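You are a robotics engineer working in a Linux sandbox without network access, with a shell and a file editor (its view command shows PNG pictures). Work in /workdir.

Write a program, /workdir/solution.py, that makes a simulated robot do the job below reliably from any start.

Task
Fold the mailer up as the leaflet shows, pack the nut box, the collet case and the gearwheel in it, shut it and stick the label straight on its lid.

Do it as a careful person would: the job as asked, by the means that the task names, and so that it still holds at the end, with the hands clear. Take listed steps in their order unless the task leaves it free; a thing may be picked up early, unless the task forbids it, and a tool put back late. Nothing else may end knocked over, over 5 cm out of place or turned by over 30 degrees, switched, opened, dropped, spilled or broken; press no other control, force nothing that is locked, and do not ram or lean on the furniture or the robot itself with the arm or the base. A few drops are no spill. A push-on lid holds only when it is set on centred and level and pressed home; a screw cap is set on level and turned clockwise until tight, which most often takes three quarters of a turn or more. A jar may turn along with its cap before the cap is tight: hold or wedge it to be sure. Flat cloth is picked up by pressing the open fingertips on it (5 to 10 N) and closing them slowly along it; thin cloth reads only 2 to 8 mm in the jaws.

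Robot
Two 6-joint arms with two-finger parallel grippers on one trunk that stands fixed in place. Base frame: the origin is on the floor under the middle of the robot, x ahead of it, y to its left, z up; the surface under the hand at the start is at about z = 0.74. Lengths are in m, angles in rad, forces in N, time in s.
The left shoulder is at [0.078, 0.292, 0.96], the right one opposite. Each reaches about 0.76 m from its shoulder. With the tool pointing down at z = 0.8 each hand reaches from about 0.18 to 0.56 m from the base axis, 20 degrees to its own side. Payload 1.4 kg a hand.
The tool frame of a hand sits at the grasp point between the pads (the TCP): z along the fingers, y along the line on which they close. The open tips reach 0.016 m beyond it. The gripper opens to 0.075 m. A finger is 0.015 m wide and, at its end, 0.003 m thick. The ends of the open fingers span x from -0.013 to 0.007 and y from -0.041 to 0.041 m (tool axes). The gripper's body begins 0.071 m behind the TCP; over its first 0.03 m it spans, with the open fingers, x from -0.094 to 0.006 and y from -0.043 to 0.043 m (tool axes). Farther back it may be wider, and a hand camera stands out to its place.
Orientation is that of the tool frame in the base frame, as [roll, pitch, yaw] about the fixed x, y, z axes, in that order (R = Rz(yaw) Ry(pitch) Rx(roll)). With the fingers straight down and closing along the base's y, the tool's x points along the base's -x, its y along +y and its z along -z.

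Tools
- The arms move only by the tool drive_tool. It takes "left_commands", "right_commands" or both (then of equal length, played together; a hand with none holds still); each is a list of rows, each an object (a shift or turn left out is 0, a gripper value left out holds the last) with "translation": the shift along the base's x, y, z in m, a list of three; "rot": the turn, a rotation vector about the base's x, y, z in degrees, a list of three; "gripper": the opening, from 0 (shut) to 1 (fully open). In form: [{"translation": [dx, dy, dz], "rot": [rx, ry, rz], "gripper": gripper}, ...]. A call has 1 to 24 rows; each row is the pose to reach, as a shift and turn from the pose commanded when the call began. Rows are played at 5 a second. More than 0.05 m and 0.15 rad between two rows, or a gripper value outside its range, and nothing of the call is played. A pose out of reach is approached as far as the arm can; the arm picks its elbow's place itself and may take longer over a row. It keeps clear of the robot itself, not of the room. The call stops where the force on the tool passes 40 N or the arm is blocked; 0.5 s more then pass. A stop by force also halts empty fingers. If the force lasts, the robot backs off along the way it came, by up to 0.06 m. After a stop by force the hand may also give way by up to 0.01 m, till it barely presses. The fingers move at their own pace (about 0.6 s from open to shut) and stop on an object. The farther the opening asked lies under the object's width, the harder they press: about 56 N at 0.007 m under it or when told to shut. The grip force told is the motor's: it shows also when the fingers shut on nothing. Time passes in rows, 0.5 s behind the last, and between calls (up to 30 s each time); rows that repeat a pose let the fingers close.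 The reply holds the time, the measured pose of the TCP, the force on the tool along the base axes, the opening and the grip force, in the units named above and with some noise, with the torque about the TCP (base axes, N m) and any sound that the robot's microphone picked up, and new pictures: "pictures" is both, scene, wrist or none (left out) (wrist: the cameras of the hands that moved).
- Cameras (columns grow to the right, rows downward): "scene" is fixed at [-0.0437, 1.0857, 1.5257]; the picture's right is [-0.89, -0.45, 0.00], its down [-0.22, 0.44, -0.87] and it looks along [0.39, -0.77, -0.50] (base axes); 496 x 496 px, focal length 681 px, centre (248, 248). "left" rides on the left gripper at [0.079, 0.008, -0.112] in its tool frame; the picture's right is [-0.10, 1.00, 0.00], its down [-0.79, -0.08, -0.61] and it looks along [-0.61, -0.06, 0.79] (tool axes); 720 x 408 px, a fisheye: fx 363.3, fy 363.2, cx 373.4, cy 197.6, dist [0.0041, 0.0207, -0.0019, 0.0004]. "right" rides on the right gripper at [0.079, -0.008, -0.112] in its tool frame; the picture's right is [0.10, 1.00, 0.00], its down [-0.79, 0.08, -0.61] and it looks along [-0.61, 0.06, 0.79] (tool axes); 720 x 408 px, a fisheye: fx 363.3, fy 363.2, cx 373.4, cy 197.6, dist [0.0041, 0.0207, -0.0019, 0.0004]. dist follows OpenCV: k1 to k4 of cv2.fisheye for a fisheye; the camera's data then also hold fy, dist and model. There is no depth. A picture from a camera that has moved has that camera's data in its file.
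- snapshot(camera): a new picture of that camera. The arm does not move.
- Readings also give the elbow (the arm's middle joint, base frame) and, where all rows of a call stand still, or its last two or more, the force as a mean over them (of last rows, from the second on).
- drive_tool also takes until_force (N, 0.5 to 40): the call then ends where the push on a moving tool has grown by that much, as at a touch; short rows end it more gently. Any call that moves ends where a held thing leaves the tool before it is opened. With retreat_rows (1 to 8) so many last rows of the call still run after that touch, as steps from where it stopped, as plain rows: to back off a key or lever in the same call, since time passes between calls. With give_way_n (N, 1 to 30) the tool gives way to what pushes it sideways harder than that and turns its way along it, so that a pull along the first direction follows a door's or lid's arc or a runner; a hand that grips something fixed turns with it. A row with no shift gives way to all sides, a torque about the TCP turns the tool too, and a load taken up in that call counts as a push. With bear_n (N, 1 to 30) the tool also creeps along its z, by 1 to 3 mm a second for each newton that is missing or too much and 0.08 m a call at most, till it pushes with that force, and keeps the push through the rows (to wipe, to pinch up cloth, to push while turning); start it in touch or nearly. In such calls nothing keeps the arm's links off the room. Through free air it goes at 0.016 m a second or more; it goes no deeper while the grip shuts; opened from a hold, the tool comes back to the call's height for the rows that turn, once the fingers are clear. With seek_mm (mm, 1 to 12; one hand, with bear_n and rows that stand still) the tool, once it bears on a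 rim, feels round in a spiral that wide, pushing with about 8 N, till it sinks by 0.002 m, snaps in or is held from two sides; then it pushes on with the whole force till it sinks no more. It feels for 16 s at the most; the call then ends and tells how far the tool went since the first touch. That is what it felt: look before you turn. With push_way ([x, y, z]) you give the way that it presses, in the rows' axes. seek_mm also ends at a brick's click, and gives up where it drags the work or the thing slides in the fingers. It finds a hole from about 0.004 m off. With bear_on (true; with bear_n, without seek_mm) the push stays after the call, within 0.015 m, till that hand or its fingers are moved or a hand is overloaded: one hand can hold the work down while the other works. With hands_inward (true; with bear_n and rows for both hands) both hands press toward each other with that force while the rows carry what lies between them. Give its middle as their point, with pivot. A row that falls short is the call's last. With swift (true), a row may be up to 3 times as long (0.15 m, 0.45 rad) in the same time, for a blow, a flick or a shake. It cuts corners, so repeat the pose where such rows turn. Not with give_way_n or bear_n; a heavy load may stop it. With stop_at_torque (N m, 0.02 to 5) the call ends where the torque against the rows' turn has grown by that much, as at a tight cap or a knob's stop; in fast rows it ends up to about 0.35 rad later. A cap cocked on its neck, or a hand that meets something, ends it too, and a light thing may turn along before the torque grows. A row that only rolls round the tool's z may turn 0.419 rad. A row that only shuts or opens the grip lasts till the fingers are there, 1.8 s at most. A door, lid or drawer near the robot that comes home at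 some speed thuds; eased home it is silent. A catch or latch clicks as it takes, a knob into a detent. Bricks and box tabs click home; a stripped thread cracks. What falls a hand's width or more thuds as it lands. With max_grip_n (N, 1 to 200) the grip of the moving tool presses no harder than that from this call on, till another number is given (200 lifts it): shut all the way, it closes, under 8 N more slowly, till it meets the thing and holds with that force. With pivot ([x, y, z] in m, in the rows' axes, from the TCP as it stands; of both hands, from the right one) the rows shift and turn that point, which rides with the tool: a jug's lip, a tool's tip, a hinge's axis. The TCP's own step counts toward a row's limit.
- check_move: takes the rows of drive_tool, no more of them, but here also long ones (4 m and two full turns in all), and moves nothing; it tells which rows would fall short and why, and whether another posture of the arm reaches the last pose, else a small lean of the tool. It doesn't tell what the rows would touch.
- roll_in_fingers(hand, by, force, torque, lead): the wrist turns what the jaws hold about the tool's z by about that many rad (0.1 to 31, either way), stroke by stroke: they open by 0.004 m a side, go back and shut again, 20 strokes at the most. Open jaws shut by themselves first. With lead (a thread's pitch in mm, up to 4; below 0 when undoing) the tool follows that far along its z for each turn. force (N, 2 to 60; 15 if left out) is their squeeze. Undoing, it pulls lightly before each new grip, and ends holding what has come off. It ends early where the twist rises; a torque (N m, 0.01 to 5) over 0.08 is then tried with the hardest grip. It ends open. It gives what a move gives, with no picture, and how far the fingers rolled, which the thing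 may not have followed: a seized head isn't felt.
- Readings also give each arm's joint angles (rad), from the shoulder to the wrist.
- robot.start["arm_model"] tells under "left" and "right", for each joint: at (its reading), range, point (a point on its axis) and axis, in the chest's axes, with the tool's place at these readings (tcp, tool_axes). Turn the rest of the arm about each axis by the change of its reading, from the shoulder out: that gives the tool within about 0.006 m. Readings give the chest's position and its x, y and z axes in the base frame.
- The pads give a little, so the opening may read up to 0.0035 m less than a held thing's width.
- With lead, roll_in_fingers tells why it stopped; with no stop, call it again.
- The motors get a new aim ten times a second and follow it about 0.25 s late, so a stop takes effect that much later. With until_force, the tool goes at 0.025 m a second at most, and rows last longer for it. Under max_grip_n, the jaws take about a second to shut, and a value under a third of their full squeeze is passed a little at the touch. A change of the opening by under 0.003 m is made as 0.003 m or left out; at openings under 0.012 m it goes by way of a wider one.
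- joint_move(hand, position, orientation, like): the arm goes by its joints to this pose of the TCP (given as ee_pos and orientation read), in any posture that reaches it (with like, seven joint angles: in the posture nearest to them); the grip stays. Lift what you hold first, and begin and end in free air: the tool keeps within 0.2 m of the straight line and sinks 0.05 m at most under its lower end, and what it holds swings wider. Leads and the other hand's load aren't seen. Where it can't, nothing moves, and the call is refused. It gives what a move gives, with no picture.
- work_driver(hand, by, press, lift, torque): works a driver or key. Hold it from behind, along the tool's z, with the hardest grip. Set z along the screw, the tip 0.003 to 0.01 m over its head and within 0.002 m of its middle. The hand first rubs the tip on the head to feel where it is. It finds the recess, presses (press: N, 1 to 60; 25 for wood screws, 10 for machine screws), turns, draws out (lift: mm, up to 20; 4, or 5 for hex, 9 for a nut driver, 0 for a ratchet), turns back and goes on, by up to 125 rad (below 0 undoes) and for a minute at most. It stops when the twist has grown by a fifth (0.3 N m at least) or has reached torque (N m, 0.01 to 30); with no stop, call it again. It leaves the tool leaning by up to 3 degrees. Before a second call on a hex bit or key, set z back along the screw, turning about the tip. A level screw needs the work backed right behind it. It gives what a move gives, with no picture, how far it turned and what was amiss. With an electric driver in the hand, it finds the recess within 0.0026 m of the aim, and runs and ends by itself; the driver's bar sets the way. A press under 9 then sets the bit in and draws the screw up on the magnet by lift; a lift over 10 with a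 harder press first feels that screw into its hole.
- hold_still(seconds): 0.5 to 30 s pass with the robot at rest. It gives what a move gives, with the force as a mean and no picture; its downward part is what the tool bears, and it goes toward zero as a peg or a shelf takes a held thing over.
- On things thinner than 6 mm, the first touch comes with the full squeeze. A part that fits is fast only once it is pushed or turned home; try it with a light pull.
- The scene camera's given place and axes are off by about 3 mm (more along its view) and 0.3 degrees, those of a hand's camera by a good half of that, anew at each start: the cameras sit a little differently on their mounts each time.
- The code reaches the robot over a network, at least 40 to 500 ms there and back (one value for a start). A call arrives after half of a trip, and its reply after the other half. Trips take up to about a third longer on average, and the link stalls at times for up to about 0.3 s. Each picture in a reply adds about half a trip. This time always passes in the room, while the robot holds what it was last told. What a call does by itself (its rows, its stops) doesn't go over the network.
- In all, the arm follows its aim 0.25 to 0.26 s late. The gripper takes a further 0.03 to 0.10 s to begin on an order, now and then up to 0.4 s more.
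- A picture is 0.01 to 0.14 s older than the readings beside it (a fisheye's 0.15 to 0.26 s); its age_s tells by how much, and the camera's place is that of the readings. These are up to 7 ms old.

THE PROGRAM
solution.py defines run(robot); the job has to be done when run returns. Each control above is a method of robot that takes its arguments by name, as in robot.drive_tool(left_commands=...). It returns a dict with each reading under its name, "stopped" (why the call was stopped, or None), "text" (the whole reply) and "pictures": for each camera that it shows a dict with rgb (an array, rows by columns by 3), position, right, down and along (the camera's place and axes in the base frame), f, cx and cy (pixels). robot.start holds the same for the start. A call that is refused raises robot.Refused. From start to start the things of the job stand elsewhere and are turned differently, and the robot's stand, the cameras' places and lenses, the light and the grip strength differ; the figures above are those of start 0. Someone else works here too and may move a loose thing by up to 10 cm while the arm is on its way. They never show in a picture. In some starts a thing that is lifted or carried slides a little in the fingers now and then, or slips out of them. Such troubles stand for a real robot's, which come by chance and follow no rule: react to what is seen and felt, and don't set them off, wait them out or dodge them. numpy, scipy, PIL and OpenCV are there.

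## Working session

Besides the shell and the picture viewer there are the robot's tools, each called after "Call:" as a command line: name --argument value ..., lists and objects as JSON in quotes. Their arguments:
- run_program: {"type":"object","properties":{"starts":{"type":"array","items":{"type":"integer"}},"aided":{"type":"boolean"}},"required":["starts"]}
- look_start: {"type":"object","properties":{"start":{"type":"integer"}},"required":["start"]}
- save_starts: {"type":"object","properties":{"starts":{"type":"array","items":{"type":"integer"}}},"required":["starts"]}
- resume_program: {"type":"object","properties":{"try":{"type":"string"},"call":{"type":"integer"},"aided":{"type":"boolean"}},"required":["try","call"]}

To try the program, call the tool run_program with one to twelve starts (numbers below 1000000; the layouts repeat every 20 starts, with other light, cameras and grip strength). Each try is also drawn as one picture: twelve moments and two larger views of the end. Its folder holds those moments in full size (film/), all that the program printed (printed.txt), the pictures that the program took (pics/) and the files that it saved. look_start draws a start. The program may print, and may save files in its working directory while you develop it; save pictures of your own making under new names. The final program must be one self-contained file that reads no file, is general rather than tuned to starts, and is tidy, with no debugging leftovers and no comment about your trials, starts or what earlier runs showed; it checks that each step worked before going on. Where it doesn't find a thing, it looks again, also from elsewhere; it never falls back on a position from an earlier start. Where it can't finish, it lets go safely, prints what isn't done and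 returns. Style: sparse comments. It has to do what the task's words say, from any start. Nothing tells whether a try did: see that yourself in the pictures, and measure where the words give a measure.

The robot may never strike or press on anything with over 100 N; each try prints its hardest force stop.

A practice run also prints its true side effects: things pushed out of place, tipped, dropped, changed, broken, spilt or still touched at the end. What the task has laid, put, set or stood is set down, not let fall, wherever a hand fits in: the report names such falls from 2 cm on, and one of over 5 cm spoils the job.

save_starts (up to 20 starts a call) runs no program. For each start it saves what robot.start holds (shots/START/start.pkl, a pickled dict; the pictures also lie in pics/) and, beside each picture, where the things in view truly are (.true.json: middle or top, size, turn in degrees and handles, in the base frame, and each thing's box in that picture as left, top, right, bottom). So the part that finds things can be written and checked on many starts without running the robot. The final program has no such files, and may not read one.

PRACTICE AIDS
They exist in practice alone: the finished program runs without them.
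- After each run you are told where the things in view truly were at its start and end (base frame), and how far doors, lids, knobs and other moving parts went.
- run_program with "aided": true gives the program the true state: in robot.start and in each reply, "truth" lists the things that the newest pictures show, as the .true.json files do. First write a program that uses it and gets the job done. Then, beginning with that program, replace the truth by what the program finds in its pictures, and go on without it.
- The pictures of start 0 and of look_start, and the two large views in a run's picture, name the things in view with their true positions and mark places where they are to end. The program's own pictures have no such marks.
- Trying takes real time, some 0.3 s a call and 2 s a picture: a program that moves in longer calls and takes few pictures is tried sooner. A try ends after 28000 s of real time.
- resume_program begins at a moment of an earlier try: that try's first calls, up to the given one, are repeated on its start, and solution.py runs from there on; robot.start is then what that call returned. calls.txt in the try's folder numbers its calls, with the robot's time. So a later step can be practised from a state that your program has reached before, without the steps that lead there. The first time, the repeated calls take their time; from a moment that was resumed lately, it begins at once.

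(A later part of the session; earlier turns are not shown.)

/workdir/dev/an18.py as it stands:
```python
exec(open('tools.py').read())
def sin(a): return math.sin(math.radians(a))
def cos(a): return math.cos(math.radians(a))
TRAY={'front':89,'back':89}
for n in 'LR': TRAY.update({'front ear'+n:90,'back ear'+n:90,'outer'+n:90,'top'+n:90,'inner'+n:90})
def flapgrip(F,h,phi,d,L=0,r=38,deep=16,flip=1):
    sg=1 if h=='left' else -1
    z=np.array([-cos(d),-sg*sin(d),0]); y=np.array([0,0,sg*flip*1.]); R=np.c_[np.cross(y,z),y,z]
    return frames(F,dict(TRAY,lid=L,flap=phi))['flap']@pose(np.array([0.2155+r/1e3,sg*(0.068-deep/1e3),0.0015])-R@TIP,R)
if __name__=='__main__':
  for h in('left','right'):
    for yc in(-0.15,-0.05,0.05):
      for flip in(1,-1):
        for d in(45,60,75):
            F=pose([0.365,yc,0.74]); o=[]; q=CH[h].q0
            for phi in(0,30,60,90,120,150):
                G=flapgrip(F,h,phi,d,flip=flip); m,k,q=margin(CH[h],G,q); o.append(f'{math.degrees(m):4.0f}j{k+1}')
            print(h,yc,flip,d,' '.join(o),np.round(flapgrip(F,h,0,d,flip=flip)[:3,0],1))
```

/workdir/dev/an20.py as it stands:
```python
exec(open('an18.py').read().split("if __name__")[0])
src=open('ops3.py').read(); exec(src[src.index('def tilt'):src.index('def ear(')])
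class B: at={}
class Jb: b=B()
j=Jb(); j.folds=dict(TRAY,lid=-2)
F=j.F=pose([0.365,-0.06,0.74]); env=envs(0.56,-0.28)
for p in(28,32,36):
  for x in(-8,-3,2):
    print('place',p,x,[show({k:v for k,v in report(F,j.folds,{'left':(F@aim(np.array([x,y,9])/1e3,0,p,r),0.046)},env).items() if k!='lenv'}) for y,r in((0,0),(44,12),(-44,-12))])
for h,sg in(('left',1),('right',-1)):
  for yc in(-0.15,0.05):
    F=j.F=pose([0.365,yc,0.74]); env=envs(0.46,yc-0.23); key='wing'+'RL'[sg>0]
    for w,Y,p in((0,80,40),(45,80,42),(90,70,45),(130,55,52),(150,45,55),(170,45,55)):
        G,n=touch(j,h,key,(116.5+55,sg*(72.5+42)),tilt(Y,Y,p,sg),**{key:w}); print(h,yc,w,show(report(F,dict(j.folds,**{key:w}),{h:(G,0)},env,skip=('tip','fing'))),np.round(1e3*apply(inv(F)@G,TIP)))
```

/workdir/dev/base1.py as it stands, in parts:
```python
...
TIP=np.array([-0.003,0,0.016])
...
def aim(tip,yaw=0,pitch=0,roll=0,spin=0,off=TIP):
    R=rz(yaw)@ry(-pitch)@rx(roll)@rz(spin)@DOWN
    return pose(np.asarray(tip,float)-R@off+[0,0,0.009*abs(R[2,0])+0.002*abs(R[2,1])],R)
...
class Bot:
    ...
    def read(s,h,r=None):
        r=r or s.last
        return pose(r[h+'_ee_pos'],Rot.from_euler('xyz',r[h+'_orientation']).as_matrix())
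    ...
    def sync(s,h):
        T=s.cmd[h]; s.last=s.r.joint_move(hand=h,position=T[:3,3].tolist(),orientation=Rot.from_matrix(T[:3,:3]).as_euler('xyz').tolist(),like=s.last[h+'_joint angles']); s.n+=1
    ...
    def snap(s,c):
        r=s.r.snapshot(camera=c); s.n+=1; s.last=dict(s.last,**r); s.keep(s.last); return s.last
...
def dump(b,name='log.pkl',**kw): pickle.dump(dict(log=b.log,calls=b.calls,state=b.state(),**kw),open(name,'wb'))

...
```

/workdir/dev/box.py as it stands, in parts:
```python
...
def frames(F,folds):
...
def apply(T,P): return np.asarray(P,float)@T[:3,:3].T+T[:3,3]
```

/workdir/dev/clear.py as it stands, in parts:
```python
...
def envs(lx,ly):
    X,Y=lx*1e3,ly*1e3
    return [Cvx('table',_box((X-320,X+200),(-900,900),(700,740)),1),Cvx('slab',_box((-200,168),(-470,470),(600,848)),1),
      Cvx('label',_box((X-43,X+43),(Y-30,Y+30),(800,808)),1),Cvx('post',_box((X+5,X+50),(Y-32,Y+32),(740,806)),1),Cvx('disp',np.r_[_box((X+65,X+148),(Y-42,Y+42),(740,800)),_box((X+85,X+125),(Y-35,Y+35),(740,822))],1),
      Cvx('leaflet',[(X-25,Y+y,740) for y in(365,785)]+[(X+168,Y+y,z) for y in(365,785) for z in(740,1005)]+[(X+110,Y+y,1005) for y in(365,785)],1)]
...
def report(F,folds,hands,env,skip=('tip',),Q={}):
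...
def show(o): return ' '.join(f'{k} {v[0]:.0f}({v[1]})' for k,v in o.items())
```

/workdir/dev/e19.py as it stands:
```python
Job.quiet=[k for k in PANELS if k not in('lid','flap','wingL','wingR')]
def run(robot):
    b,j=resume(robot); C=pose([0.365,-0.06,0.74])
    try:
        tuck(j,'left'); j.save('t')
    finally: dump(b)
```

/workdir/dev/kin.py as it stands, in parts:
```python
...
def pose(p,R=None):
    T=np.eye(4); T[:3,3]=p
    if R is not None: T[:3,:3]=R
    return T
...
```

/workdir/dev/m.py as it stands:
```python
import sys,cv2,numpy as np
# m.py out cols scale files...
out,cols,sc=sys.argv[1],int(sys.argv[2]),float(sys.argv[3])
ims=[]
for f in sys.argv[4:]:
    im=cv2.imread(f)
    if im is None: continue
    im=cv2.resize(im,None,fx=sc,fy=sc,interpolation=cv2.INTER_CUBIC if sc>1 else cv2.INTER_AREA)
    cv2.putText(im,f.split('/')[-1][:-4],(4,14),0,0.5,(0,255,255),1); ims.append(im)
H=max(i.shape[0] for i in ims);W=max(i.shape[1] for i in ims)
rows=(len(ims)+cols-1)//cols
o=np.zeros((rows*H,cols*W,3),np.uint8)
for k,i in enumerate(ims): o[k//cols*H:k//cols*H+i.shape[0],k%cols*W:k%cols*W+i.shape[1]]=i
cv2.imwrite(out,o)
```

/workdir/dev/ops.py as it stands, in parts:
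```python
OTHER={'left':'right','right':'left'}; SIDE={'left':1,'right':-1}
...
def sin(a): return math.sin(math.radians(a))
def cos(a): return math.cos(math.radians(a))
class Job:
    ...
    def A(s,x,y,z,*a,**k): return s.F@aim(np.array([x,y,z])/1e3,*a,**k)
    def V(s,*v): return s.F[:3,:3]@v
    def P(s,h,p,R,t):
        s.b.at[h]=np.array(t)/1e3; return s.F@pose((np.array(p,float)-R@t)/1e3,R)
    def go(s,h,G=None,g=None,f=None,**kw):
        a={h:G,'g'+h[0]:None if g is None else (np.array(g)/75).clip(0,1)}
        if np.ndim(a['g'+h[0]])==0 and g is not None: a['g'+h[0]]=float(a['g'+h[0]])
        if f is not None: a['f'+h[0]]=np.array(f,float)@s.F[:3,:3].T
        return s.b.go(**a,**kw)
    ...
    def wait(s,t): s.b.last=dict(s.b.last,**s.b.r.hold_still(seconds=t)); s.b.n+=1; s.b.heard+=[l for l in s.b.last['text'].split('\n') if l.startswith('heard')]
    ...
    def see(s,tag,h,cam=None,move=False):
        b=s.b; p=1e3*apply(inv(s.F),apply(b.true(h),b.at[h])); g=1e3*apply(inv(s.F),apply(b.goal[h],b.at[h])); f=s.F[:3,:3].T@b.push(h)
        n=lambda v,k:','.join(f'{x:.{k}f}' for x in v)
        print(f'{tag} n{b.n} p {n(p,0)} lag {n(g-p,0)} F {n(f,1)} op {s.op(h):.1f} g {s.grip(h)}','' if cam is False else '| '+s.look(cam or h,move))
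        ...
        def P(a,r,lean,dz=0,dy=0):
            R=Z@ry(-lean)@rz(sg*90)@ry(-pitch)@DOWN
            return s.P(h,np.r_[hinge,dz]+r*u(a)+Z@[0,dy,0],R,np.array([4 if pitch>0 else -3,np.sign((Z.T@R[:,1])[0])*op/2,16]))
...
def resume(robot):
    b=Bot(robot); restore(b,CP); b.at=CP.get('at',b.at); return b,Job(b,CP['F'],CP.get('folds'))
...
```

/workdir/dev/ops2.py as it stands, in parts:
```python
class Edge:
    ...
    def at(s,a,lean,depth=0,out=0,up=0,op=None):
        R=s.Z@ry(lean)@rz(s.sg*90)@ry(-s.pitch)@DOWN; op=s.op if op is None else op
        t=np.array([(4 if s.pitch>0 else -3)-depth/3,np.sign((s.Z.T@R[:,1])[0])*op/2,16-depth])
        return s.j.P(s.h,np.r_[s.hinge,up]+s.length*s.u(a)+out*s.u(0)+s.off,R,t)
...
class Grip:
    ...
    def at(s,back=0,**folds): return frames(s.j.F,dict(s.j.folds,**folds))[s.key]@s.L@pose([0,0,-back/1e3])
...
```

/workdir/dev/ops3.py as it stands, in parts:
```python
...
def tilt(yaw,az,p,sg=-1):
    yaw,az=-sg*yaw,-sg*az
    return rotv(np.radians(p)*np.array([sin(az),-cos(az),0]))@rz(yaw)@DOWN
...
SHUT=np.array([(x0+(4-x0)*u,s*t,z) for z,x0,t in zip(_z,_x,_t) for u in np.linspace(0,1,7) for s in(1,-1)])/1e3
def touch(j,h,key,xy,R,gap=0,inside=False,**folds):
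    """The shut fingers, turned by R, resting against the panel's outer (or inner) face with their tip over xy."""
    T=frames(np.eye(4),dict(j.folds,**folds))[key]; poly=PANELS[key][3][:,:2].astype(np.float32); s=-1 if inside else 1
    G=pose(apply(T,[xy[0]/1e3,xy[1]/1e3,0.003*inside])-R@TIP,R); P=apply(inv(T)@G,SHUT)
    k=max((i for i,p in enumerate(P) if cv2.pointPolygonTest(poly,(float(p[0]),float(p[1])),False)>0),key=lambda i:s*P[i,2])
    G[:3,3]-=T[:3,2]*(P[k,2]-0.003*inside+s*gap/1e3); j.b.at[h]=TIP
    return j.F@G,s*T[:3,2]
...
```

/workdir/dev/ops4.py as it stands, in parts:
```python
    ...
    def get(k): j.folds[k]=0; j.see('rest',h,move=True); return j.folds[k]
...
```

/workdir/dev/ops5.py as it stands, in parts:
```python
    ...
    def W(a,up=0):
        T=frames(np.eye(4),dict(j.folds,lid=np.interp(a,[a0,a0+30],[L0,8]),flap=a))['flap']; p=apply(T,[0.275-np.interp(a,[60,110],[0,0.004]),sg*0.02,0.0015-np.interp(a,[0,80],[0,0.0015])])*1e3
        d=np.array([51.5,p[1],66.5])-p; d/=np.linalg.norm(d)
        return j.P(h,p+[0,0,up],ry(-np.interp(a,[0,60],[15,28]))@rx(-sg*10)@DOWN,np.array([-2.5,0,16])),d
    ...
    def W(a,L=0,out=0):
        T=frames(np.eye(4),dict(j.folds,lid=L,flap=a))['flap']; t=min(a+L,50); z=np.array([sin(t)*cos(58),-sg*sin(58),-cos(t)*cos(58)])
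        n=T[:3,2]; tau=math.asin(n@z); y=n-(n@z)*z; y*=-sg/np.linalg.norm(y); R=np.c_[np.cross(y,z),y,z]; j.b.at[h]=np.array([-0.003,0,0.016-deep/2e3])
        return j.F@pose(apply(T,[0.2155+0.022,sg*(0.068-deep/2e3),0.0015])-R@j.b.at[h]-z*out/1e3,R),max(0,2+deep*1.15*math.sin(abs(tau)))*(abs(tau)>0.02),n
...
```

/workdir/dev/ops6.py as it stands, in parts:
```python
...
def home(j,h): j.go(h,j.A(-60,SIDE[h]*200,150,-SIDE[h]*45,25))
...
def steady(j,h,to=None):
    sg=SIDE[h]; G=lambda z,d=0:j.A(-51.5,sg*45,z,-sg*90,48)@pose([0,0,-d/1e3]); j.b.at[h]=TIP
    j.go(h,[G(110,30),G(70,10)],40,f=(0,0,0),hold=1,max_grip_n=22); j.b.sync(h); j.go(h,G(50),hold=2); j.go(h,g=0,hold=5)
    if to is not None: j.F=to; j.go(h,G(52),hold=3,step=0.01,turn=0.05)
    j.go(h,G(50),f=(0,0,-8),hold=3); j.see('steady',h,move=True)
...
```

Call:
resume_program --try "089_start9" --call 508 --aided true

```text
start 9: the program ran to its end; ended at 879 s after 34 calls; force stops 0; side effects: spares box lid is still touched; picture: runs/090_start9/film.png
truly, at the start (base frame, m): mailer middle [0.38, -0.086, 0.741], turned -84.0 degrees; nut box middle [0.446, 0.284, 0.748], turned 22.0 degrees; mailer inside top [0.384, -0.085, 0.743], turned -84.0 degrees; collet case middle [0.367, 0.377, 0.748], turned -94.0 degrees; gearwheel middle [0.304, 0.219, 0.748], turned -131.0 degrees; label middle [0.56, -0.28, 0.806], turned -90.0 degrees; mailer left inner wall middle [0.36, 0.1, 0.741], turned to -0.0 degrees (shut 90.0, open 0.0); mailer front wall middle [0.296, -0.095, 0.741], turned to 0.0 degrees (shut 90.0, open 0.0); mailer left wall top middle [0.364, 0.065, 0.741], turned to -0.0 degrees (shut 90.0, open 0.0); mailer left front ear middle [0.287, 0.007,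 0.741], turned to -0.0 degrees (shut 90.0, open 0.0); mailer left outer wall middle [0.367, 0.03, 0.741], turned to -0.0 degrees (shut 90.0, open 0.0); mailer right front ear middle [0.308, -0.197, 0.741], turned to -0.0 degrees (shut 90.0, open 0.0); mailer left back ear middle [0.451, 0.025, 0.741], turned to 0.0 degrees (shut 90.0, open 0.0); mailer right outer wall middle [0.392, -0.201, 0.741], turned to -0.0 degrees (shut 90.0, open 0.0); mailer back wall middle [0.463, -0.077, 0.741], turned to -0.0 degrees (shut 90.0, open 0.0); leaflet middle [0.634, 0.293, 0.873], turned -91.0 degrees
truly, at the end (base frame, m): mailer middle [0.306, -0.055, 0.741], turned -45.0 degrees; gearwheel middle [0.295, -0.063, 0.751], turned -17.0 degrees; label middle [0.56, -0.28, 0.806], turned -90.0 degrees; mailer lid middle [0.313, -0.048, 0.837], turned to 51.8 degrees (shut 90.0, open 0.0); mailer tuck flap middle [0.268, -0.093, 0.851], turned to 70.9 degrees (shut 90.0, open 0.0); mailer left lid wing middle [0.254, -0.008, 0.818], turned to 94.1 degrees (shut 90.0, open 0.0); mailer left wall top middle [0.249, 0.002, 0.807], turned to 88.7 degrees (shut 90.0, open 0.0); mailer front wall middle [0.27, -0.091, 0.774], turned to 90.6 degrees (shut 90.0, open 0.0); mailer left inner wall middle [0.252, -0.001, 0.775], turned to 90.7 degrees (shut 90.0, open 0.0); mailer back wall middle [0.342, -0.02, 0.774], turned to 91.0 degrees (shut 90.0, open 0.0); mailer left outer wall middle [0.247, 0.004, 0.774], turned to 89.6 degrees (shut 90.0, open 0.0); mailer right lid wing middle [0.353, -0.108, 0.818], turned to 94.4 degrees (shut 90.0, open 0.0); mailer right wall top middle [0.362, -0.112, 0.807], turned to 81.7 degrees (shut 90.0, open 0.0); mailer right inner wall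 middle [0.36, -0.11, 0.776], turned to 97.6 degrees (shut 90.0, open 0.0); mailer right outer wall middle [0.365, -0.115, 0.774], turned to 89.6 degrees (shut 90.0, open 0.0)
truly, parts that move: mailer left inner wall turns from 90 (shut) to 0 (open) degrees: -0 at the start, -0 to 90.7 on the way, 90.7 at the end; mailer front wall turns from 90 (shut) to 0 (open) degrees: 0 at the start, 0 to 91 on the way, 90.6 at the end; mailer left wall top turns from 90 (shut) to 0 (open) degrees: -0 at the start, -0 to 89 on the way, 88.7 at the end; mailer left front ear turns from 90 (shut) to 0 (open) degrees: -0 at the start, -0 to -0 on the way, -0 at the end; mailer left outer wall turns from 90 (shut) to 0 (open) degrees: -0 at the start, -0 to 89.6 on the way, 89.6 at the end; mailer right front ear turns from 90 (shut) to 0 (open) degrees: -0 at the start, -0 to 89.5 on the way, 89.5 at the end; mailer left back ear turns from 90 (shut) to 0 (open) degrees: 0 at the start, 0 to 0 on the way, 0 at the end; mailer right outer wall turns from 90 (shut) to 0 (open) degrees: -0 at the start, -0 to 89.6 on the way, 89.6 at the end
ag -0,-1,-0 F 0.2,-0.4,-0.3 op 0.0 g 0.1 | M [0.37, -0.059, 0.741] 0 0 flap 88 wingL 94 wingR 95
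 10 lag -5.6 f 0.5 n512 p 44,33,143 lag 5,-3,4 F -0.2,-0.7,-0.3 op 0.0 g 0.1 
 38 lag 8.4 f 1.8 n513 p 13,31,144 lag -7,-1,-5 F -0.7,-1.0,-1.9 op 0.0 g 0.1 
 38 lag 6.9 f 2.8 n514 p 12,30,143 lag -5,-0,-4 F -1.7,-0.6,-2.3 op 0.0 g 0.1 
 38 lag 3.6 f 3.0 n515 p 8,30,143 lag -2,-0,-4 F -1.8,-0.9,-3.2 op 0.0 g 0.1 
lid n515 p 8,30,143 lag -2,-0,-4 F -1.8,-0.9,-3.2 op 0.0 g 0.1 | M [0.363, -0.055, 0.749] 5 8 flap 88 lid 13 wingL 94 wingR 94
by n518 p -53,-18,129 lag 3,3,4 F 0.4,0.3,0.1 op 0.0 g 0.1 | M [0.362, -0.055, 0.749] 5 8 flap 93 lid 12 wingL 94 wingR 94
 118 lag 0.2 f 1.3 n520 p -30,-17,111 lag 0,2,0 F 3.0,1.8,-2.4 op 0.0 g 0.1 
nose n520 p -30,-17,111 lag 0,2,0 F 3.0,1.8,-2.4 op 0.0 g 0.1 | M [0.338, -0.051, 0.741] 21 0 flap 110 lid 6 wingL 94 wingR 94
50 n522 p -35,-17,97 lag -3,2,-3 F 2.7,1.8,-2.2 op 0.0 g 0.0 | M [0.306, -0.056, 0.742] 44 0 flap 114 lid 12 wingL 94 wingR 94
   n523 p -2,34,127 lag -10,-4,-1 F -1.9,-2.1,-3.0 op 0.0 g 0.2 
62 n524 p -40,-17,80 lag -6,2,-5 F 1.7,1.4,-1.4 op 0.0 g 0.2 | M [0.306, -0.056, 0.742] 44 0 flap 118 lid 20 wingL 94 wingR 94
   n525 p -8,30,120 lag -15,0,-8 F -2.5,-2.8,-4.7 op 0.0 g 0.0 
66 n526 p -41,-17,74 lag -7,2,-4 F -0.1,0.2,0.5 op 0.0 g 0.1 | M [0.306, -0.056, 0.742] 44 0 flap 119 lid 22 wingL 94 wingR 94
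   n527 p -9,28,116 lag -18,2,-10 F -2.3,-2.8,-5.1 op 0.0 g 0.0 
 80 lag 11.5 f 3.7 n529 p -26,20,96 lag -8,10,-10 F -1.0,0.0,-4.1 op 0.0 g 0.1 
 80 lag 9.4 f 5.1 n530 p -27,21,94 lag -7,9,-8 F -1.2,0.5,-4.7 op 0.0 g 0.1 
 80 lag 3.1 f 5.6 n531 p -30,23,88 lag -4,7,-3 F -1.4,1.5,-3.7 op 0.0 g 0.1 
 90 lag 8.6 f 6.0 n532 p -31,23,78 lag -4,7,-9 F 0.1,-0.7,-8.3 op 0.0 g 0.1 
 90 lag 8.3 f 6.0 n533 p -31,23,78 lag -5,7,-8 F 0.0,-0.7,-8.5 op 0.0 g 0.1 
 90 lag 8.1 f 6.0 n534 p -31,23,78 lag -5,7,-8 F 0.1,-0.7,-8.4 op 0.0 g 0.0 
down n534 p -96,-44,99 lag -2,-1,0 F -8.9,-5.9,9.3 op 0.0 g 0.0 | M [0.306, -0.056, 0.741] 44 0 flap 69 lid 83 wingL 94 wingR 94
press n537 p -31,23,77 lag -5,7,-7 F -0.1,-0.4,-9.8 op 0.0 g 0.2 
 n537 p -96,-44,99 lag -2,-1,0 F -8.7,-5.8,9.1 op 0.0 g 0.0 | M [0.306, -0.056, 0.741] 44 0 flap 66 lid 84 wingL 94 wingR 94
off n539 p -96,-44,99 lag -2,-1,0 F -8.7,-5.8,9.1 op 0.0 g 0.0 | M [0.306, -0.055, 0.741] 45 0 flap 71 lid 52 wingL 94 wingR 94
later n541 p -96,-44,99 lag -2,-1,0 F -8.8,-5.7,9.0 op 0.0 g 0.0 | M [0.306, -0.055, 0.741] 45 0 flap 71 lid 52 wingL 94 wingR 94
CHECKPOINT t 542
```

```bash
cd /workdir/dev; cat >> ops6.py <<'E'
def ridge_pose(j,h,L,up=0,pitch=None):
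    p=1e3*apply(frames(np.eye(4),dict(j.folds,lid=L))['lid'],[0.217,SIDE[h]*0.003,0]); pitch=pitch or np.interp(L,[0,30,50,70],[66,62,55,50])
    return j.P(h,p+[0,0,up],tilt(28,28,pitch,SIDE[h]),np.array([4,0,-6.]))
def nose_pose(j,h,L,a,gap=0):
    return touch(j,h,'flap',(215.5+np.interp(L,[50,64],[46,34]),SIDE[h]*4),tilt(55,55,np.interp(L+a,[125,165],[52,60]),SIDE[h]),gap,lid=L,flap=a)
def tuck(j,h):
    b=j.b; o=OTHER[h]; a0=j.folds['flap']; L0=j.folds.get('lid',0); W=lambda L,up=0:ridge_pose(j,h,L,up)
    j.go(h,[pose(j.V(-0.06,SIDE[h]*0.04,0))@W(L0,45),W(L0,15)],0,f=(0,0,0),hold=1,max_grip_n=20); b.sync(h); j.see('by',h)
    T=lambda L:np.array([-sin(18),0,-cos(18)])
    for A,f in(([L0,3,6,10,15],3),([20,25,30],2.6),([35,40,46],2.2)):
        j.go(h,[W(L) for L in A],f=[f*T(L) for L in A],step=0.004,hold=1); j.see(f'{A[-1]}',h,'scene')
    j.see('lid',o,move=True)
    G=nose_pose(j,o,46,a0,10)[0]; j.go(o,[pose(j.V(-0.03,SIDE[o]*0.05,0.02))@G,G],0,f=(0,0,0),hold=1,max_grip_n=20); b.sync(o); j.see('by',o)
    for K in([(46,a0),(46,100),(46,110),(46,118)],[(50,117),(54,115)],[(58,113),(62,112),(66,111)]):
        N=[nose_pose(j,o,*k) for k in K]
        b.go(**{h:[W(k[0]) for k in K],o:[n[0] for n in N],'f'+h[0]:[j.V(-1,0,-1.8)],'f'+o[0]:[j.V(*n[1])*1.3 for n in N]},step=0.004,hold=1); j.see(f'{K[-1]}',o); j.see('  ',h,False)
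    j.go(o,pose(j.V(-0.04,SIDE[o]*0.05,0.02))@b.goal[o],f=(0,0,0),ramp=1); j.go(o,j.A(-50,SIDE[o]*150,150,-SIDE[o]*70,35))
    j.go(h,[W(L) for L in(72,78)],f=(0,0,-2.5),step=0.004,hold=1); j.see('78',o)
    j.go(h,W(78,15),f=(0,0,0),ramp=1,hold=2); j.see('let',o,move=True)
    b.at[h]=TIP; G=lambda z:j.A(-35,0,z,-SIDE[h]*28,30)
    j.go(h,[G(115),G(100)]); j.go(h,G(69),f=(0,0,-3),step=0.004,hold=1); j.see('down',o)
    j.go(h,G(68),f=(0,0,-10),hold=4); j.wait(4); j.see('press',h,False); j.see('',o)
    j.go(h,G(130),f=(0,0,0),ramp=1,hold=2); j.see('off',o); j.wait(20); j.see('later',o,move=True)
E
cat > an22.py <<'E'
exec(open('an20.py').read().split("for p in(28")[0])
SIDE={'left':1,'right':-1}
exec(open('ops6.py').read())
j.P=lambda h,p,R,t: j.F@pose((np.array(p,float)-R@t)/1e3,R)
for yc in(-0.15,0.05):
    F=j.F=pose([0.365,yc,0.74]); env=envs(0.46,yc-0.23)
    for L,a in((0,88),(20,88),(46,88),(46,118),(66,111),(78,100)):
        j.folds=dict(TRAY,flap=a,wingL=92,wingR=92,lid=L); H={'left':(ridge_pose(j,'left',L),0)}
        if 40<L<70: H['right']=(nose_pose(j,'right',L,a)[0],0)
        print(yc,L,a,show(report(F,j.folds,H,env,skip=('tip','fing'))))
E
python3 an22.py; ./mk ../runs/089_start9/cp_r.pkl e19.py
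```

```text
-0.15 0 88 lbox 4(fing2-flap) lenv 103(slab) lik 61(j5)
-0.15 20 88 lbox 6(fing2-flap) lenv 67(slab) lik 59(j5)
-0.15 46 88 lbox 7(fing2-flap) lenv 27(slab) lik 59(j5) rbox 16(fing2-flap) renv 19(slab) rik 12(j3) hh -13(rail)
-0.15 46 118 lbox 7(fing2-flap) lenv 27(slab) lik 59(j5) rbox 11(rail-lid) renv 39(slab) rik 10(j3) hh -13(rail)
-0.15 66 111 lbox 7(fing2-lid) lenv 10(slab) lik 60(j5) rbox 8(root-flap) renv 29(slab) rik 6(j3) hh -13(rail)
-0.15 78 100 lbox 8(fing2-lid) lenv -1(slab) lik 60(j5)
0.05 0 88 lbox 4(fing2-flap) lenv 103(slab) lik 37(j3)
0.05 20 88 lbox 6(fing2-flap) lenv 67(slab) lik 32(j3)
0.05 46 88 lbox 7(fing2-flap) lenv 27(slab) lik 30(j3) rbox 16(fing2-flap) renv 19(slab) rik 36(j3) hh -13(rail)
0.05 46 118 lbox 7(fing2-flap) lenv 27(slab) lik 30(j3) rbox 11(rail-lid) renv 39(slab) rik 32(j3) hh -13(rail)
0.05 66 111 lbox 7(fing2-lid) lenv 10(slab) lik 30(j3) rbox 8(root-flap) renv 29(slab) rik 30(j3) hh -13(rail)
0.05 78 100 lbox 8(fing2-lid) lenv -1(slab) lik 28(j3)
```

```bash
cd /workdir/dev; cat >> ops6.py <<'E'
def ridge_pose(j,h,L,up=0):
    p=1e3*apply(frames(np.eye(4),dict(j.folds,lid=L))['lid'],[0.217,SIDE[h]*0.008,0]); Y=np.interp(L,[10,40],[35,56])
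    return j.P(h,p+[0,0,up],tilt(Y,Y,np.interp(L,[0,30,50,70],[66,64,62,60]),SIDE[h]),np.array([4,0,-6.]))
def nose_pose(j,h,L,a,gap=0):
    return touch(j,h,'flap',(215.5+np.interp(L,[50,64],[46,34]),SIDE[h]*8),tilt(62,62,np.interp(L+a,[125,165],[54,60]),SIDE[h]),gap,lid=L,flap=a)
E
python3 an22.py; ./mk ../runs/089_start9/cp_r.pkl e19.py
```

```text
-0.15 0 88 lbox 3(fing2-flap) lenv 104(leaflet) lik 68(j4)
-0.15 20 88 lbox 4(fing2-lid) lenv 86(slab) lik 66(j4)
-0.15 46 88 lbox 6(fing2-flap) lenv 72(slab) lik 61(j3) rbox 14(fing2-flap) renv 36(slab) rik 15(j3) hh -2(rail)
-0.15 46 118 lbox 6(fing2-flap) lenv 72(slab) lik 61(j3) rbox 7(root-flap) renv 57(slab) rik 14(j3) hh 4(rail)
-0.15 66 111 lbox 6(fing2-flap) lenv 51(slab) lik 58(j3) rbox 3(root-flap) renv 45(table) rik 10(j3) hh -2(root)
-0.15 78 100 lbox 5(fing2-flap) lenv 44(slab) lik 56(j4)
0.05 0 88 lbox 3(fing2-flap) lenv 104(leaflet) lik 36(j3)
0.05 20 88 lbox 4(fing2-lid) lenv 86(slab) lik 30(j3)
0.05 46 88 lbox 6(fing2-flap) lenv 72(slab) lik 25(j3) rbox 14(fing2-flap) renv 36(slab) rik 34(j3) hh -2(rail)
0.05 46 118 lbox 6(fing2-flap) lenv 72(slab) lik 25(j3) rbox 7(root-flap) renv 57(slab) rik 32(j3) hh 4(rail)
0.05 66 111 lbox 6(fing2-flap) lenv 51(slab) lik 20(j3) rbox 3(root-flap) renv 45(table) rik 30(j3) hh -2(root)
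0.05 78 100 lbox 5(fing2-flap) lenv 44(slab) lik 18(j3)
```

Call:
resume_program --try "089_start9" --call 508 --aided true

```text
start 9: the program ran to its end; ended at 884 s after 35 calls; force stops 0; side effects: none; picture: runs/091_start9/film.png
truly, at the start (base frame, m): mailer middle [0.38, -0.086, 0.741], turned -84.0 degrees; nut box middle [0.446, 0.284, 0.748], turned 22.0 degrees; mailer inside top [0.384, -0.085, 0.743], turned -84.0 degrees; collet case middle [0.367, 0.377, 0.748], turned -94.0 degrees; gearwheel middle [0.304, 0.219, 0.748], turned -131.0 degrees; label middle [0.56, -0.28, 0.806], turned -90.0 degrees; mailer left inner wall middle [0.36, 0.1, 0.741], turned to -0.0 degrees (shut 90.0, open 0.0); mailer front wall middle [0.296, -0.095, 0.741], turned to 0.0 degrees (shut 90.0, open 0.0); mailer left wall top middle [0.364, 0.065, 0.741], turned to -0.0 degrees (shut 90.0, open 0.0); mailer left front ear middle [0.287, 0.007, 0.741], turned to -0.0 degrees (shut 90.0, open 0.0); mailer left outer wall middle [0.367, 0.03, 0.741], turned to -0.0 degrees (shut 90.0, open 0.0); mailer right front ear middle [0.308, -0.197, 0.741], turned to -0.0 degrees (shut 90.0, open 0.0); mailer left back ear middle [0.451, 0.025, 0.741], turned to 0.0 degrees (shut 90.0, open 0.0); mailer right outer wall middle [0.392, -0.201, 0.741], turned to -0.0 degrees (shut 90.0, open 0.0); mailer back wall middle [0.463, -0.077, 0.741], turned to -0.0 degrees (shut 90.0, open 0.0); leaflet middle [0.634, 0.293, 0.873], turned -91.0 degrees
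truly, at the end (base frame, m): mailer middle [0.37, -0.059, 0.741], turned -90.0 degrees; nut box middle [0.369, -0.104, 0.751], turned -6.0 degrees; gearwheel middle [0.373, -0.057, 0.751], turned -63.0 degrees; label middle [0.56, -0.28, 0.806], turned -90.0 degrees; mailer lid middle [0.37, -0.059, 0.805], turned to 91.0 degrees (shut 90.0, open 0.0); mailer tuck flap middle [0.321, -0.059, 0.774], turned to 88.6 degrees (shut 90.0, open 0.0); mailer front wall middle [0.318, -0.059, 0.774], turned to 89.2 degrees (shut 90.0, open 0.0); mailer left wall top middle [0.37, 0.021, 0.807], turned to 88.7 degrees (shut 90.0, open 0.0); mailer right wall top middle [0.37, -0.139, 0.807], turned to 81.7 degrees (shut 90.0, open 0.0); mailer left lid wing middle [0.372, 0.011, 0.781], turned to 94.3 degrees (shut 90.0, open 0.0); mailer right lid wing middle [0.372, -0.129, 0.781], turned to 94.5 degrees (shut 90.0, open 0.0); mailer left inner wall middle [0.37, 0.017, 0.775], turned to 90.7 degrees (shut 90.0, open 0.0); mailer right front ear middle [0.341, -0.139, 0.773], turned to 89.5 degrees (shut 90.0, open 0.0); mailer left outer wall middle [0.37, 0.025, 0.774], turned to 89.6 degrees (shut 90.0, open 0.0); mailer right inner wall middle [0.37, -0.135, 0.776], turned to 97.6 degrees (shut 90.0, open 0.0); mailer back wall middle [0.421, -0.059, 0.774], turned to 91.2 degrees (shut 90.0, open 0.0)
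truly, parts that move: mailer left inner wall turns from 90 (shut) to 0 (open) degrees: -0 at the start, -0 to 90.7 on the way, 90.7 at the end; mailer front wall turns from 90 (shut) to 0 (open) degrees: 0 at the start, 0 to 89.7 on the way, 89.2 at the end; mailer left wall top turns from 90 (shut) to 0 (open) degrees: -0 at the start, -0 to 88.7 on the way, 88.7 at the end; mailer left front ear turns from 90 (shut) to 0 (open) degrees: -0 at the start, -0 to -0 on the way, -0 at the end; mailer left outer wall turns from 90 (shut) to 0 (open) degrees: -0 at the start, -0 to 89.6 on the way, 89.6 at the end; mailer right front ear turns from 90 (shut) to 0 (open) degrees: -0 at the start, -0 to 89.5 on the way, 89.5 at the end; mailer left back ear turns from 90 (shut) to 0 (open) degrees: 0 at the start, 0 to 89.5 on the way, 89.5 at the end; mailer right outer wall turns from 90 (shut) to 0 (open) degrees: -0 at the start, -0 to 89.6 on the way, 89.6 at the end
by n510 p 56,8,181 lag 2,-0,1 F 0.7,-0.5,-0.4 op 0.0 g 0.2 | M [0.37, -0.059, 0.741] 0 0 flap 88 wingL 94 wingR 95
15 n512 p 35,8,172 lag -6,0,-8 F -1.5,-0.5,-3.8 op 0.0 g 0.0 | M [0.37, -0.059, 0.741] 0 0 flap 88 lid 6 wingL 94 wingR 95
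30 n514 p 11,8,167 lag -10,-0,-13 F -1.3,-1.5,-4.5 op 0.0 g 0.0 | M [0.37, -0.059, 0.741] 0 0 flap 88 lid 19 wingL 94 wingR 95
46 n516 p -22,5,142 lag -1,3,-6 F 0.3,-0.5,-3.4 op 0.0 g 0.3 | M [0.37, -0.059, 0.741] 0 0 flap 88 lid 46 wingL 94 wingR 94
lid n517 p -59,-199,154 lag -1,-1,-1 F 0.1,-0.1,-0.4 op 0.0 g 0.0 | M [0.37, -0.059, 0.741] 0 0 flap 88 lid 46 wingL 94 wingR 94
by n520 p -67,-9,113 lag 1,1,-1 F 1.5,2.4,-2.4 op 0.0 g 0.1 | M [0.37, -0.059, 0.741] 0 0 flap 88 lid 46 wingL 94 wingR 94
(46, 118) n522 p -36,-8,93 lag -2,0,-2 F 1.6,1.2,-1.2 op 0.0 g 0.1 | M [0.37, -0.059, 0.741] 0 0 flap 118 lid 48 wingL 94 wingR 94
   n523 p -25,5,139 lag 2,3,-3 F 0.4,-1.0,-3.1 op 0.0 g 0.0 
(54, 115) n524 p -41,-8,83 lag -2,-0,-1 F 0.7,-0.7,0.4 op 0.0 g 0.0 | M [0.37, -0.059, 0.741] 0 0 flap 116 lid 54 wingL 94 wingR 94
   n525 p -31,5,131 lag -0,3,-5 F 0.7,-1.3,-3.8 op 0.0 g 0.1 
(66, 111) n526 p -44,-8,73 lag -4,0,-2 F 1.0,0.3,-0.4 op 0.0 g 0.0 | M [0.37, -0.059, 0.741] 0 0 flap 115 lid 66 wingL 94 wingR 94
   n527 p -40,5,116 lag -2,3,-9 F 1.2,-2.8,-5.4 op 0.0 g 0.1 
78 n530 p -52,-150,154 lag 2,0,1 F 0.1,-0.2,0.2 op 0.0 g 0.1 | M [0.37, -0.059, 0.741] 0 0 flap 93 lid 87 wingL 94 wingR 94
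let n532 p -52,-150,154 lag 2,0,1 F 0.1,-0.2,0.1 op 0.0 g 0.0 | M [0.37, -0.059, 0.741] 0 0 flap 100 lid 78 wingL 94 wingR 94
down n535 p -52,-150,154 lag 2,0,1 F 0.1,-0.2,0.1 op 0.0 g 0.0 | M [0.37, -0.059, 0.741] 0 0 flap 89 lid 91 wingL 94 wingR 94
press n538 p -39,1,70 lag 4,-1,3 F 0.4,0.5,-9.3 op 0.0 g 0.0 
 n538 p -52,-150,155 lag 2,0,1 F 0.1,-0.1,-0.0 op 0.0 g 0.0 | M [0.37, -0.059, 0.741] 0 0 flap 88 lid 92 wingL 94 wingR 94
off n540 p -52,-150,155 lag 2,0,1 F 0.1,-0.1,-0.0 op 0.0 g 0.0 | M [0.37, -0.059, 0.741] 0 0 flap 89 lid 91 wingL 94 wingR 94
later n542 p -51,-150,155 lag 1,0,0 F 0.1,-0.1,-0.0 op 0.0 g 0.1 | M [0.37, -0.059, 0.741] 0 0 flap 89 lid 91 wingL 94 wingR 94
CHECKPOINT t 543
```

```bash
cd /workdir/dev
cat > e20.py <<'E'
def run(robot):
    b,j=resume(robot)
    try:
        home(j,'left'); b.sync('right')
        L=[t for t in b.snap('scene')['truth'] if t['name']=='label'][0]; print(L); x,y,z=L['centre']
        for G in(aim([x-0.09,y,z+0.05],0,25),aim([x-0.075,y,z+0.03],0,60),aim([x-0.03,y-0.08,z+0.04],60,55)):
            b.go(right=G,gr=1.0,hold=2,pictures='wrist')
    finally: dump(b)
E
./mk ../runs/091_start9/cp_t.pkl e20.py
```

```text
(no output)
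```

Call:
resume_program --try "091_start9" --call 543 --aided true

```text
start 9: the program ran to its end; ended at 895 s after 6 calls; force stops 0; side effects: none; picture: runs/092_start9/film.png
truly, at the start (base frame, m): mailer middle [0.38, -0.086, 0.741], turned -84.0 degrees; nut box middle [0.446, 0.284, 0.748], turned 22.0 degrees; mailer inside top [0.384, -0.085, 0.743], turned -84.0 degrees; collet case middle [0.367, 0.377, 0.748], turned -94.0 degrees; gearwheel middle [0.304, 0.219, 0.748], turned -131.0 degrees; label middle [0.56, -0.28, 0.806], turned -90.0 degrees; mailer left inner wall middle [0.36, 0.1, 0.741], turned to -0.0 degrees (shut 90.0, open 0.0); mailer front wall middle [0.296, -0.095, 0.741], turned to 0.0 degrees (shut 90.0, open 0.0); mailer left wall top middle [0.364, 0.065, 0.741], turned to -0.0 degrees (shut 90.0, open 0.0); mailer left front ear middle [0.287, 0.007, 0.741], turned to -0.0 degrees (shut 90.0, open 0.0); mailer left outer wall middle [0.367, 0.03, 0.741], turned to -0.0 degrees (shut 90.0, open 0.0); mailer right front ear middle [0.308, -0.197, 0.741], turned to -0.0 degrees (shut 90.0, open 0.0); mailer left back ear middle [0.451, 0.025, 0.741], turned to 0.0 degrees (shut 90.0, open 0.0); mailer right outer wall middle [0.392, -0.201, 0.741], turned to -0.0 degrees (shut 90.0, open 0.0); mailer back wall middle [0.463, -0.077, 0.741], turned to -0.0 degrees (shut 90.0, open 0.0); leaflet middle [0.634, 0.293, 0.873], turned -91.0 degrees
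truly, at the end (base frame, m): mailer middle [0.37, -0.059, 0.741], turned -90.0 degrees; nut box middle [0.369, -0.104, 0.751], turned -6.0 degrees; gearwheel middle [0.373, -0.057, 0.751], turned -63.0 degrees; label middle [0.56, -0.28, 0.806], turned -90.0 degrees; mailer left wall top middle [0.37, 0.021, 0.807], turned to 88.7 degrees (shut 90.0, open 0.0); mailer left outer wall middle [0.37, 0.025, 0.774], turned to 89.6 degrees (shut 90.0, open 0.0); mailer left inner wall middle [0.37, 0.017, 0.775], turned to 90.7 degrees (shut 90.0, open 0.0); mailer left lid wing middle [0.372, 0.011, 0.781], turned to 94.3 degrees (shut 90.0, open 0.0); mailer lid middle [0.37, -0.059, 0.805], turned to 91.0 degrees (shut 90.0, open 0.0); mailer front wall middle [0.318, -0.059, 0.774], turned to 89.2 degrees (shut 90.0, open 0.0); mailer tuck flap middle [0.321, -0.059, 0.774], turned to 88.6 degrees (shut 90.0, open 0.0); mailer back wall middle [0.421, -0.059, 0.774], turned to 91.2 degrees (shut 90.0, open 0.0); mailer right wall top middle [0.37, -0.139, 0.807], turned to 81.7 degrees (shut 90.0, open 0.0); mailer right outer wall middle [0.37, -0.142, 0.774], turned to 89.6 degrees (shut 90.0, open 0.0); mailer right inner wall middle [0.37, -0.135, 0.776], turned to 97.6 degrees (shut 90.0, open 0.0); red gear guard middle [0.34, -0.584, 0.765], turned -90.0 degrees
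truly, parts that move: mailer left inner wall turns from 90 (shut) to 0 (open) degrees: -0 at the start, -0 to 90.7 on the way, 90.7 at the end; mailer front wall turns from 90 (shut) to 0 (open) degrees: 0 at the start, 0 to 89.7 on the way, 89.2 at the end; mailer left wall top turns from 90 (shut) to 0 (open) degrees: -0 at the start, -0 to 88.7 on the way, 88.7 at the end; mailer left front ear turns from 90 (shut) to 0 (open) degrees: -0 at the start, -0 to -0 on the way, -0 at the end; mailer left outer wall turns from 90 (shut) to 0 (open) degrees: -0 at the start, -0 to 89.6 on the way, 89.6 at the end; mailer right front ear turns from 90 (shut) to 0 (open) degrees: -0 at the start, -0 to -0 on the way, -0 at the end; mailer left back ear turns from 90 (shut) to 0 (open) degrees: 0 at the start, 0 to 89.5 on the way, 89.5 at the end; mailer right outer wall turns from 90 (shut) to 0 (open) degrees: -0 at the start, -0 to 89.6 on the way, 89.6 at the end
{'name': 'label', 'centre': [0.56, -0.28, 0.806], 'size': [0.06, 0.085, 0.0], 'yaw': -90.0, 'tilt': 0, 'foot_top_z': [0.805, 0.806]}
```

```bash
cd /workdir/dev; ./pr 600; d=$(ls -d /workdir/runs/*/ | tail -1); python3 m.py ../v/a.png 2 0.9 $(ls $d/pics/*.png | tail -4)
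```

```text
/workdir/runs/092_start9/
{'name': 'label', 'centre': [0.56, -0.28, 0.806], 'size': [0.06, 0.085, 0.0], 'yaw': -90.0, 'tilt': 0, 'foot_top_z': [0.805, 0.806]}
```

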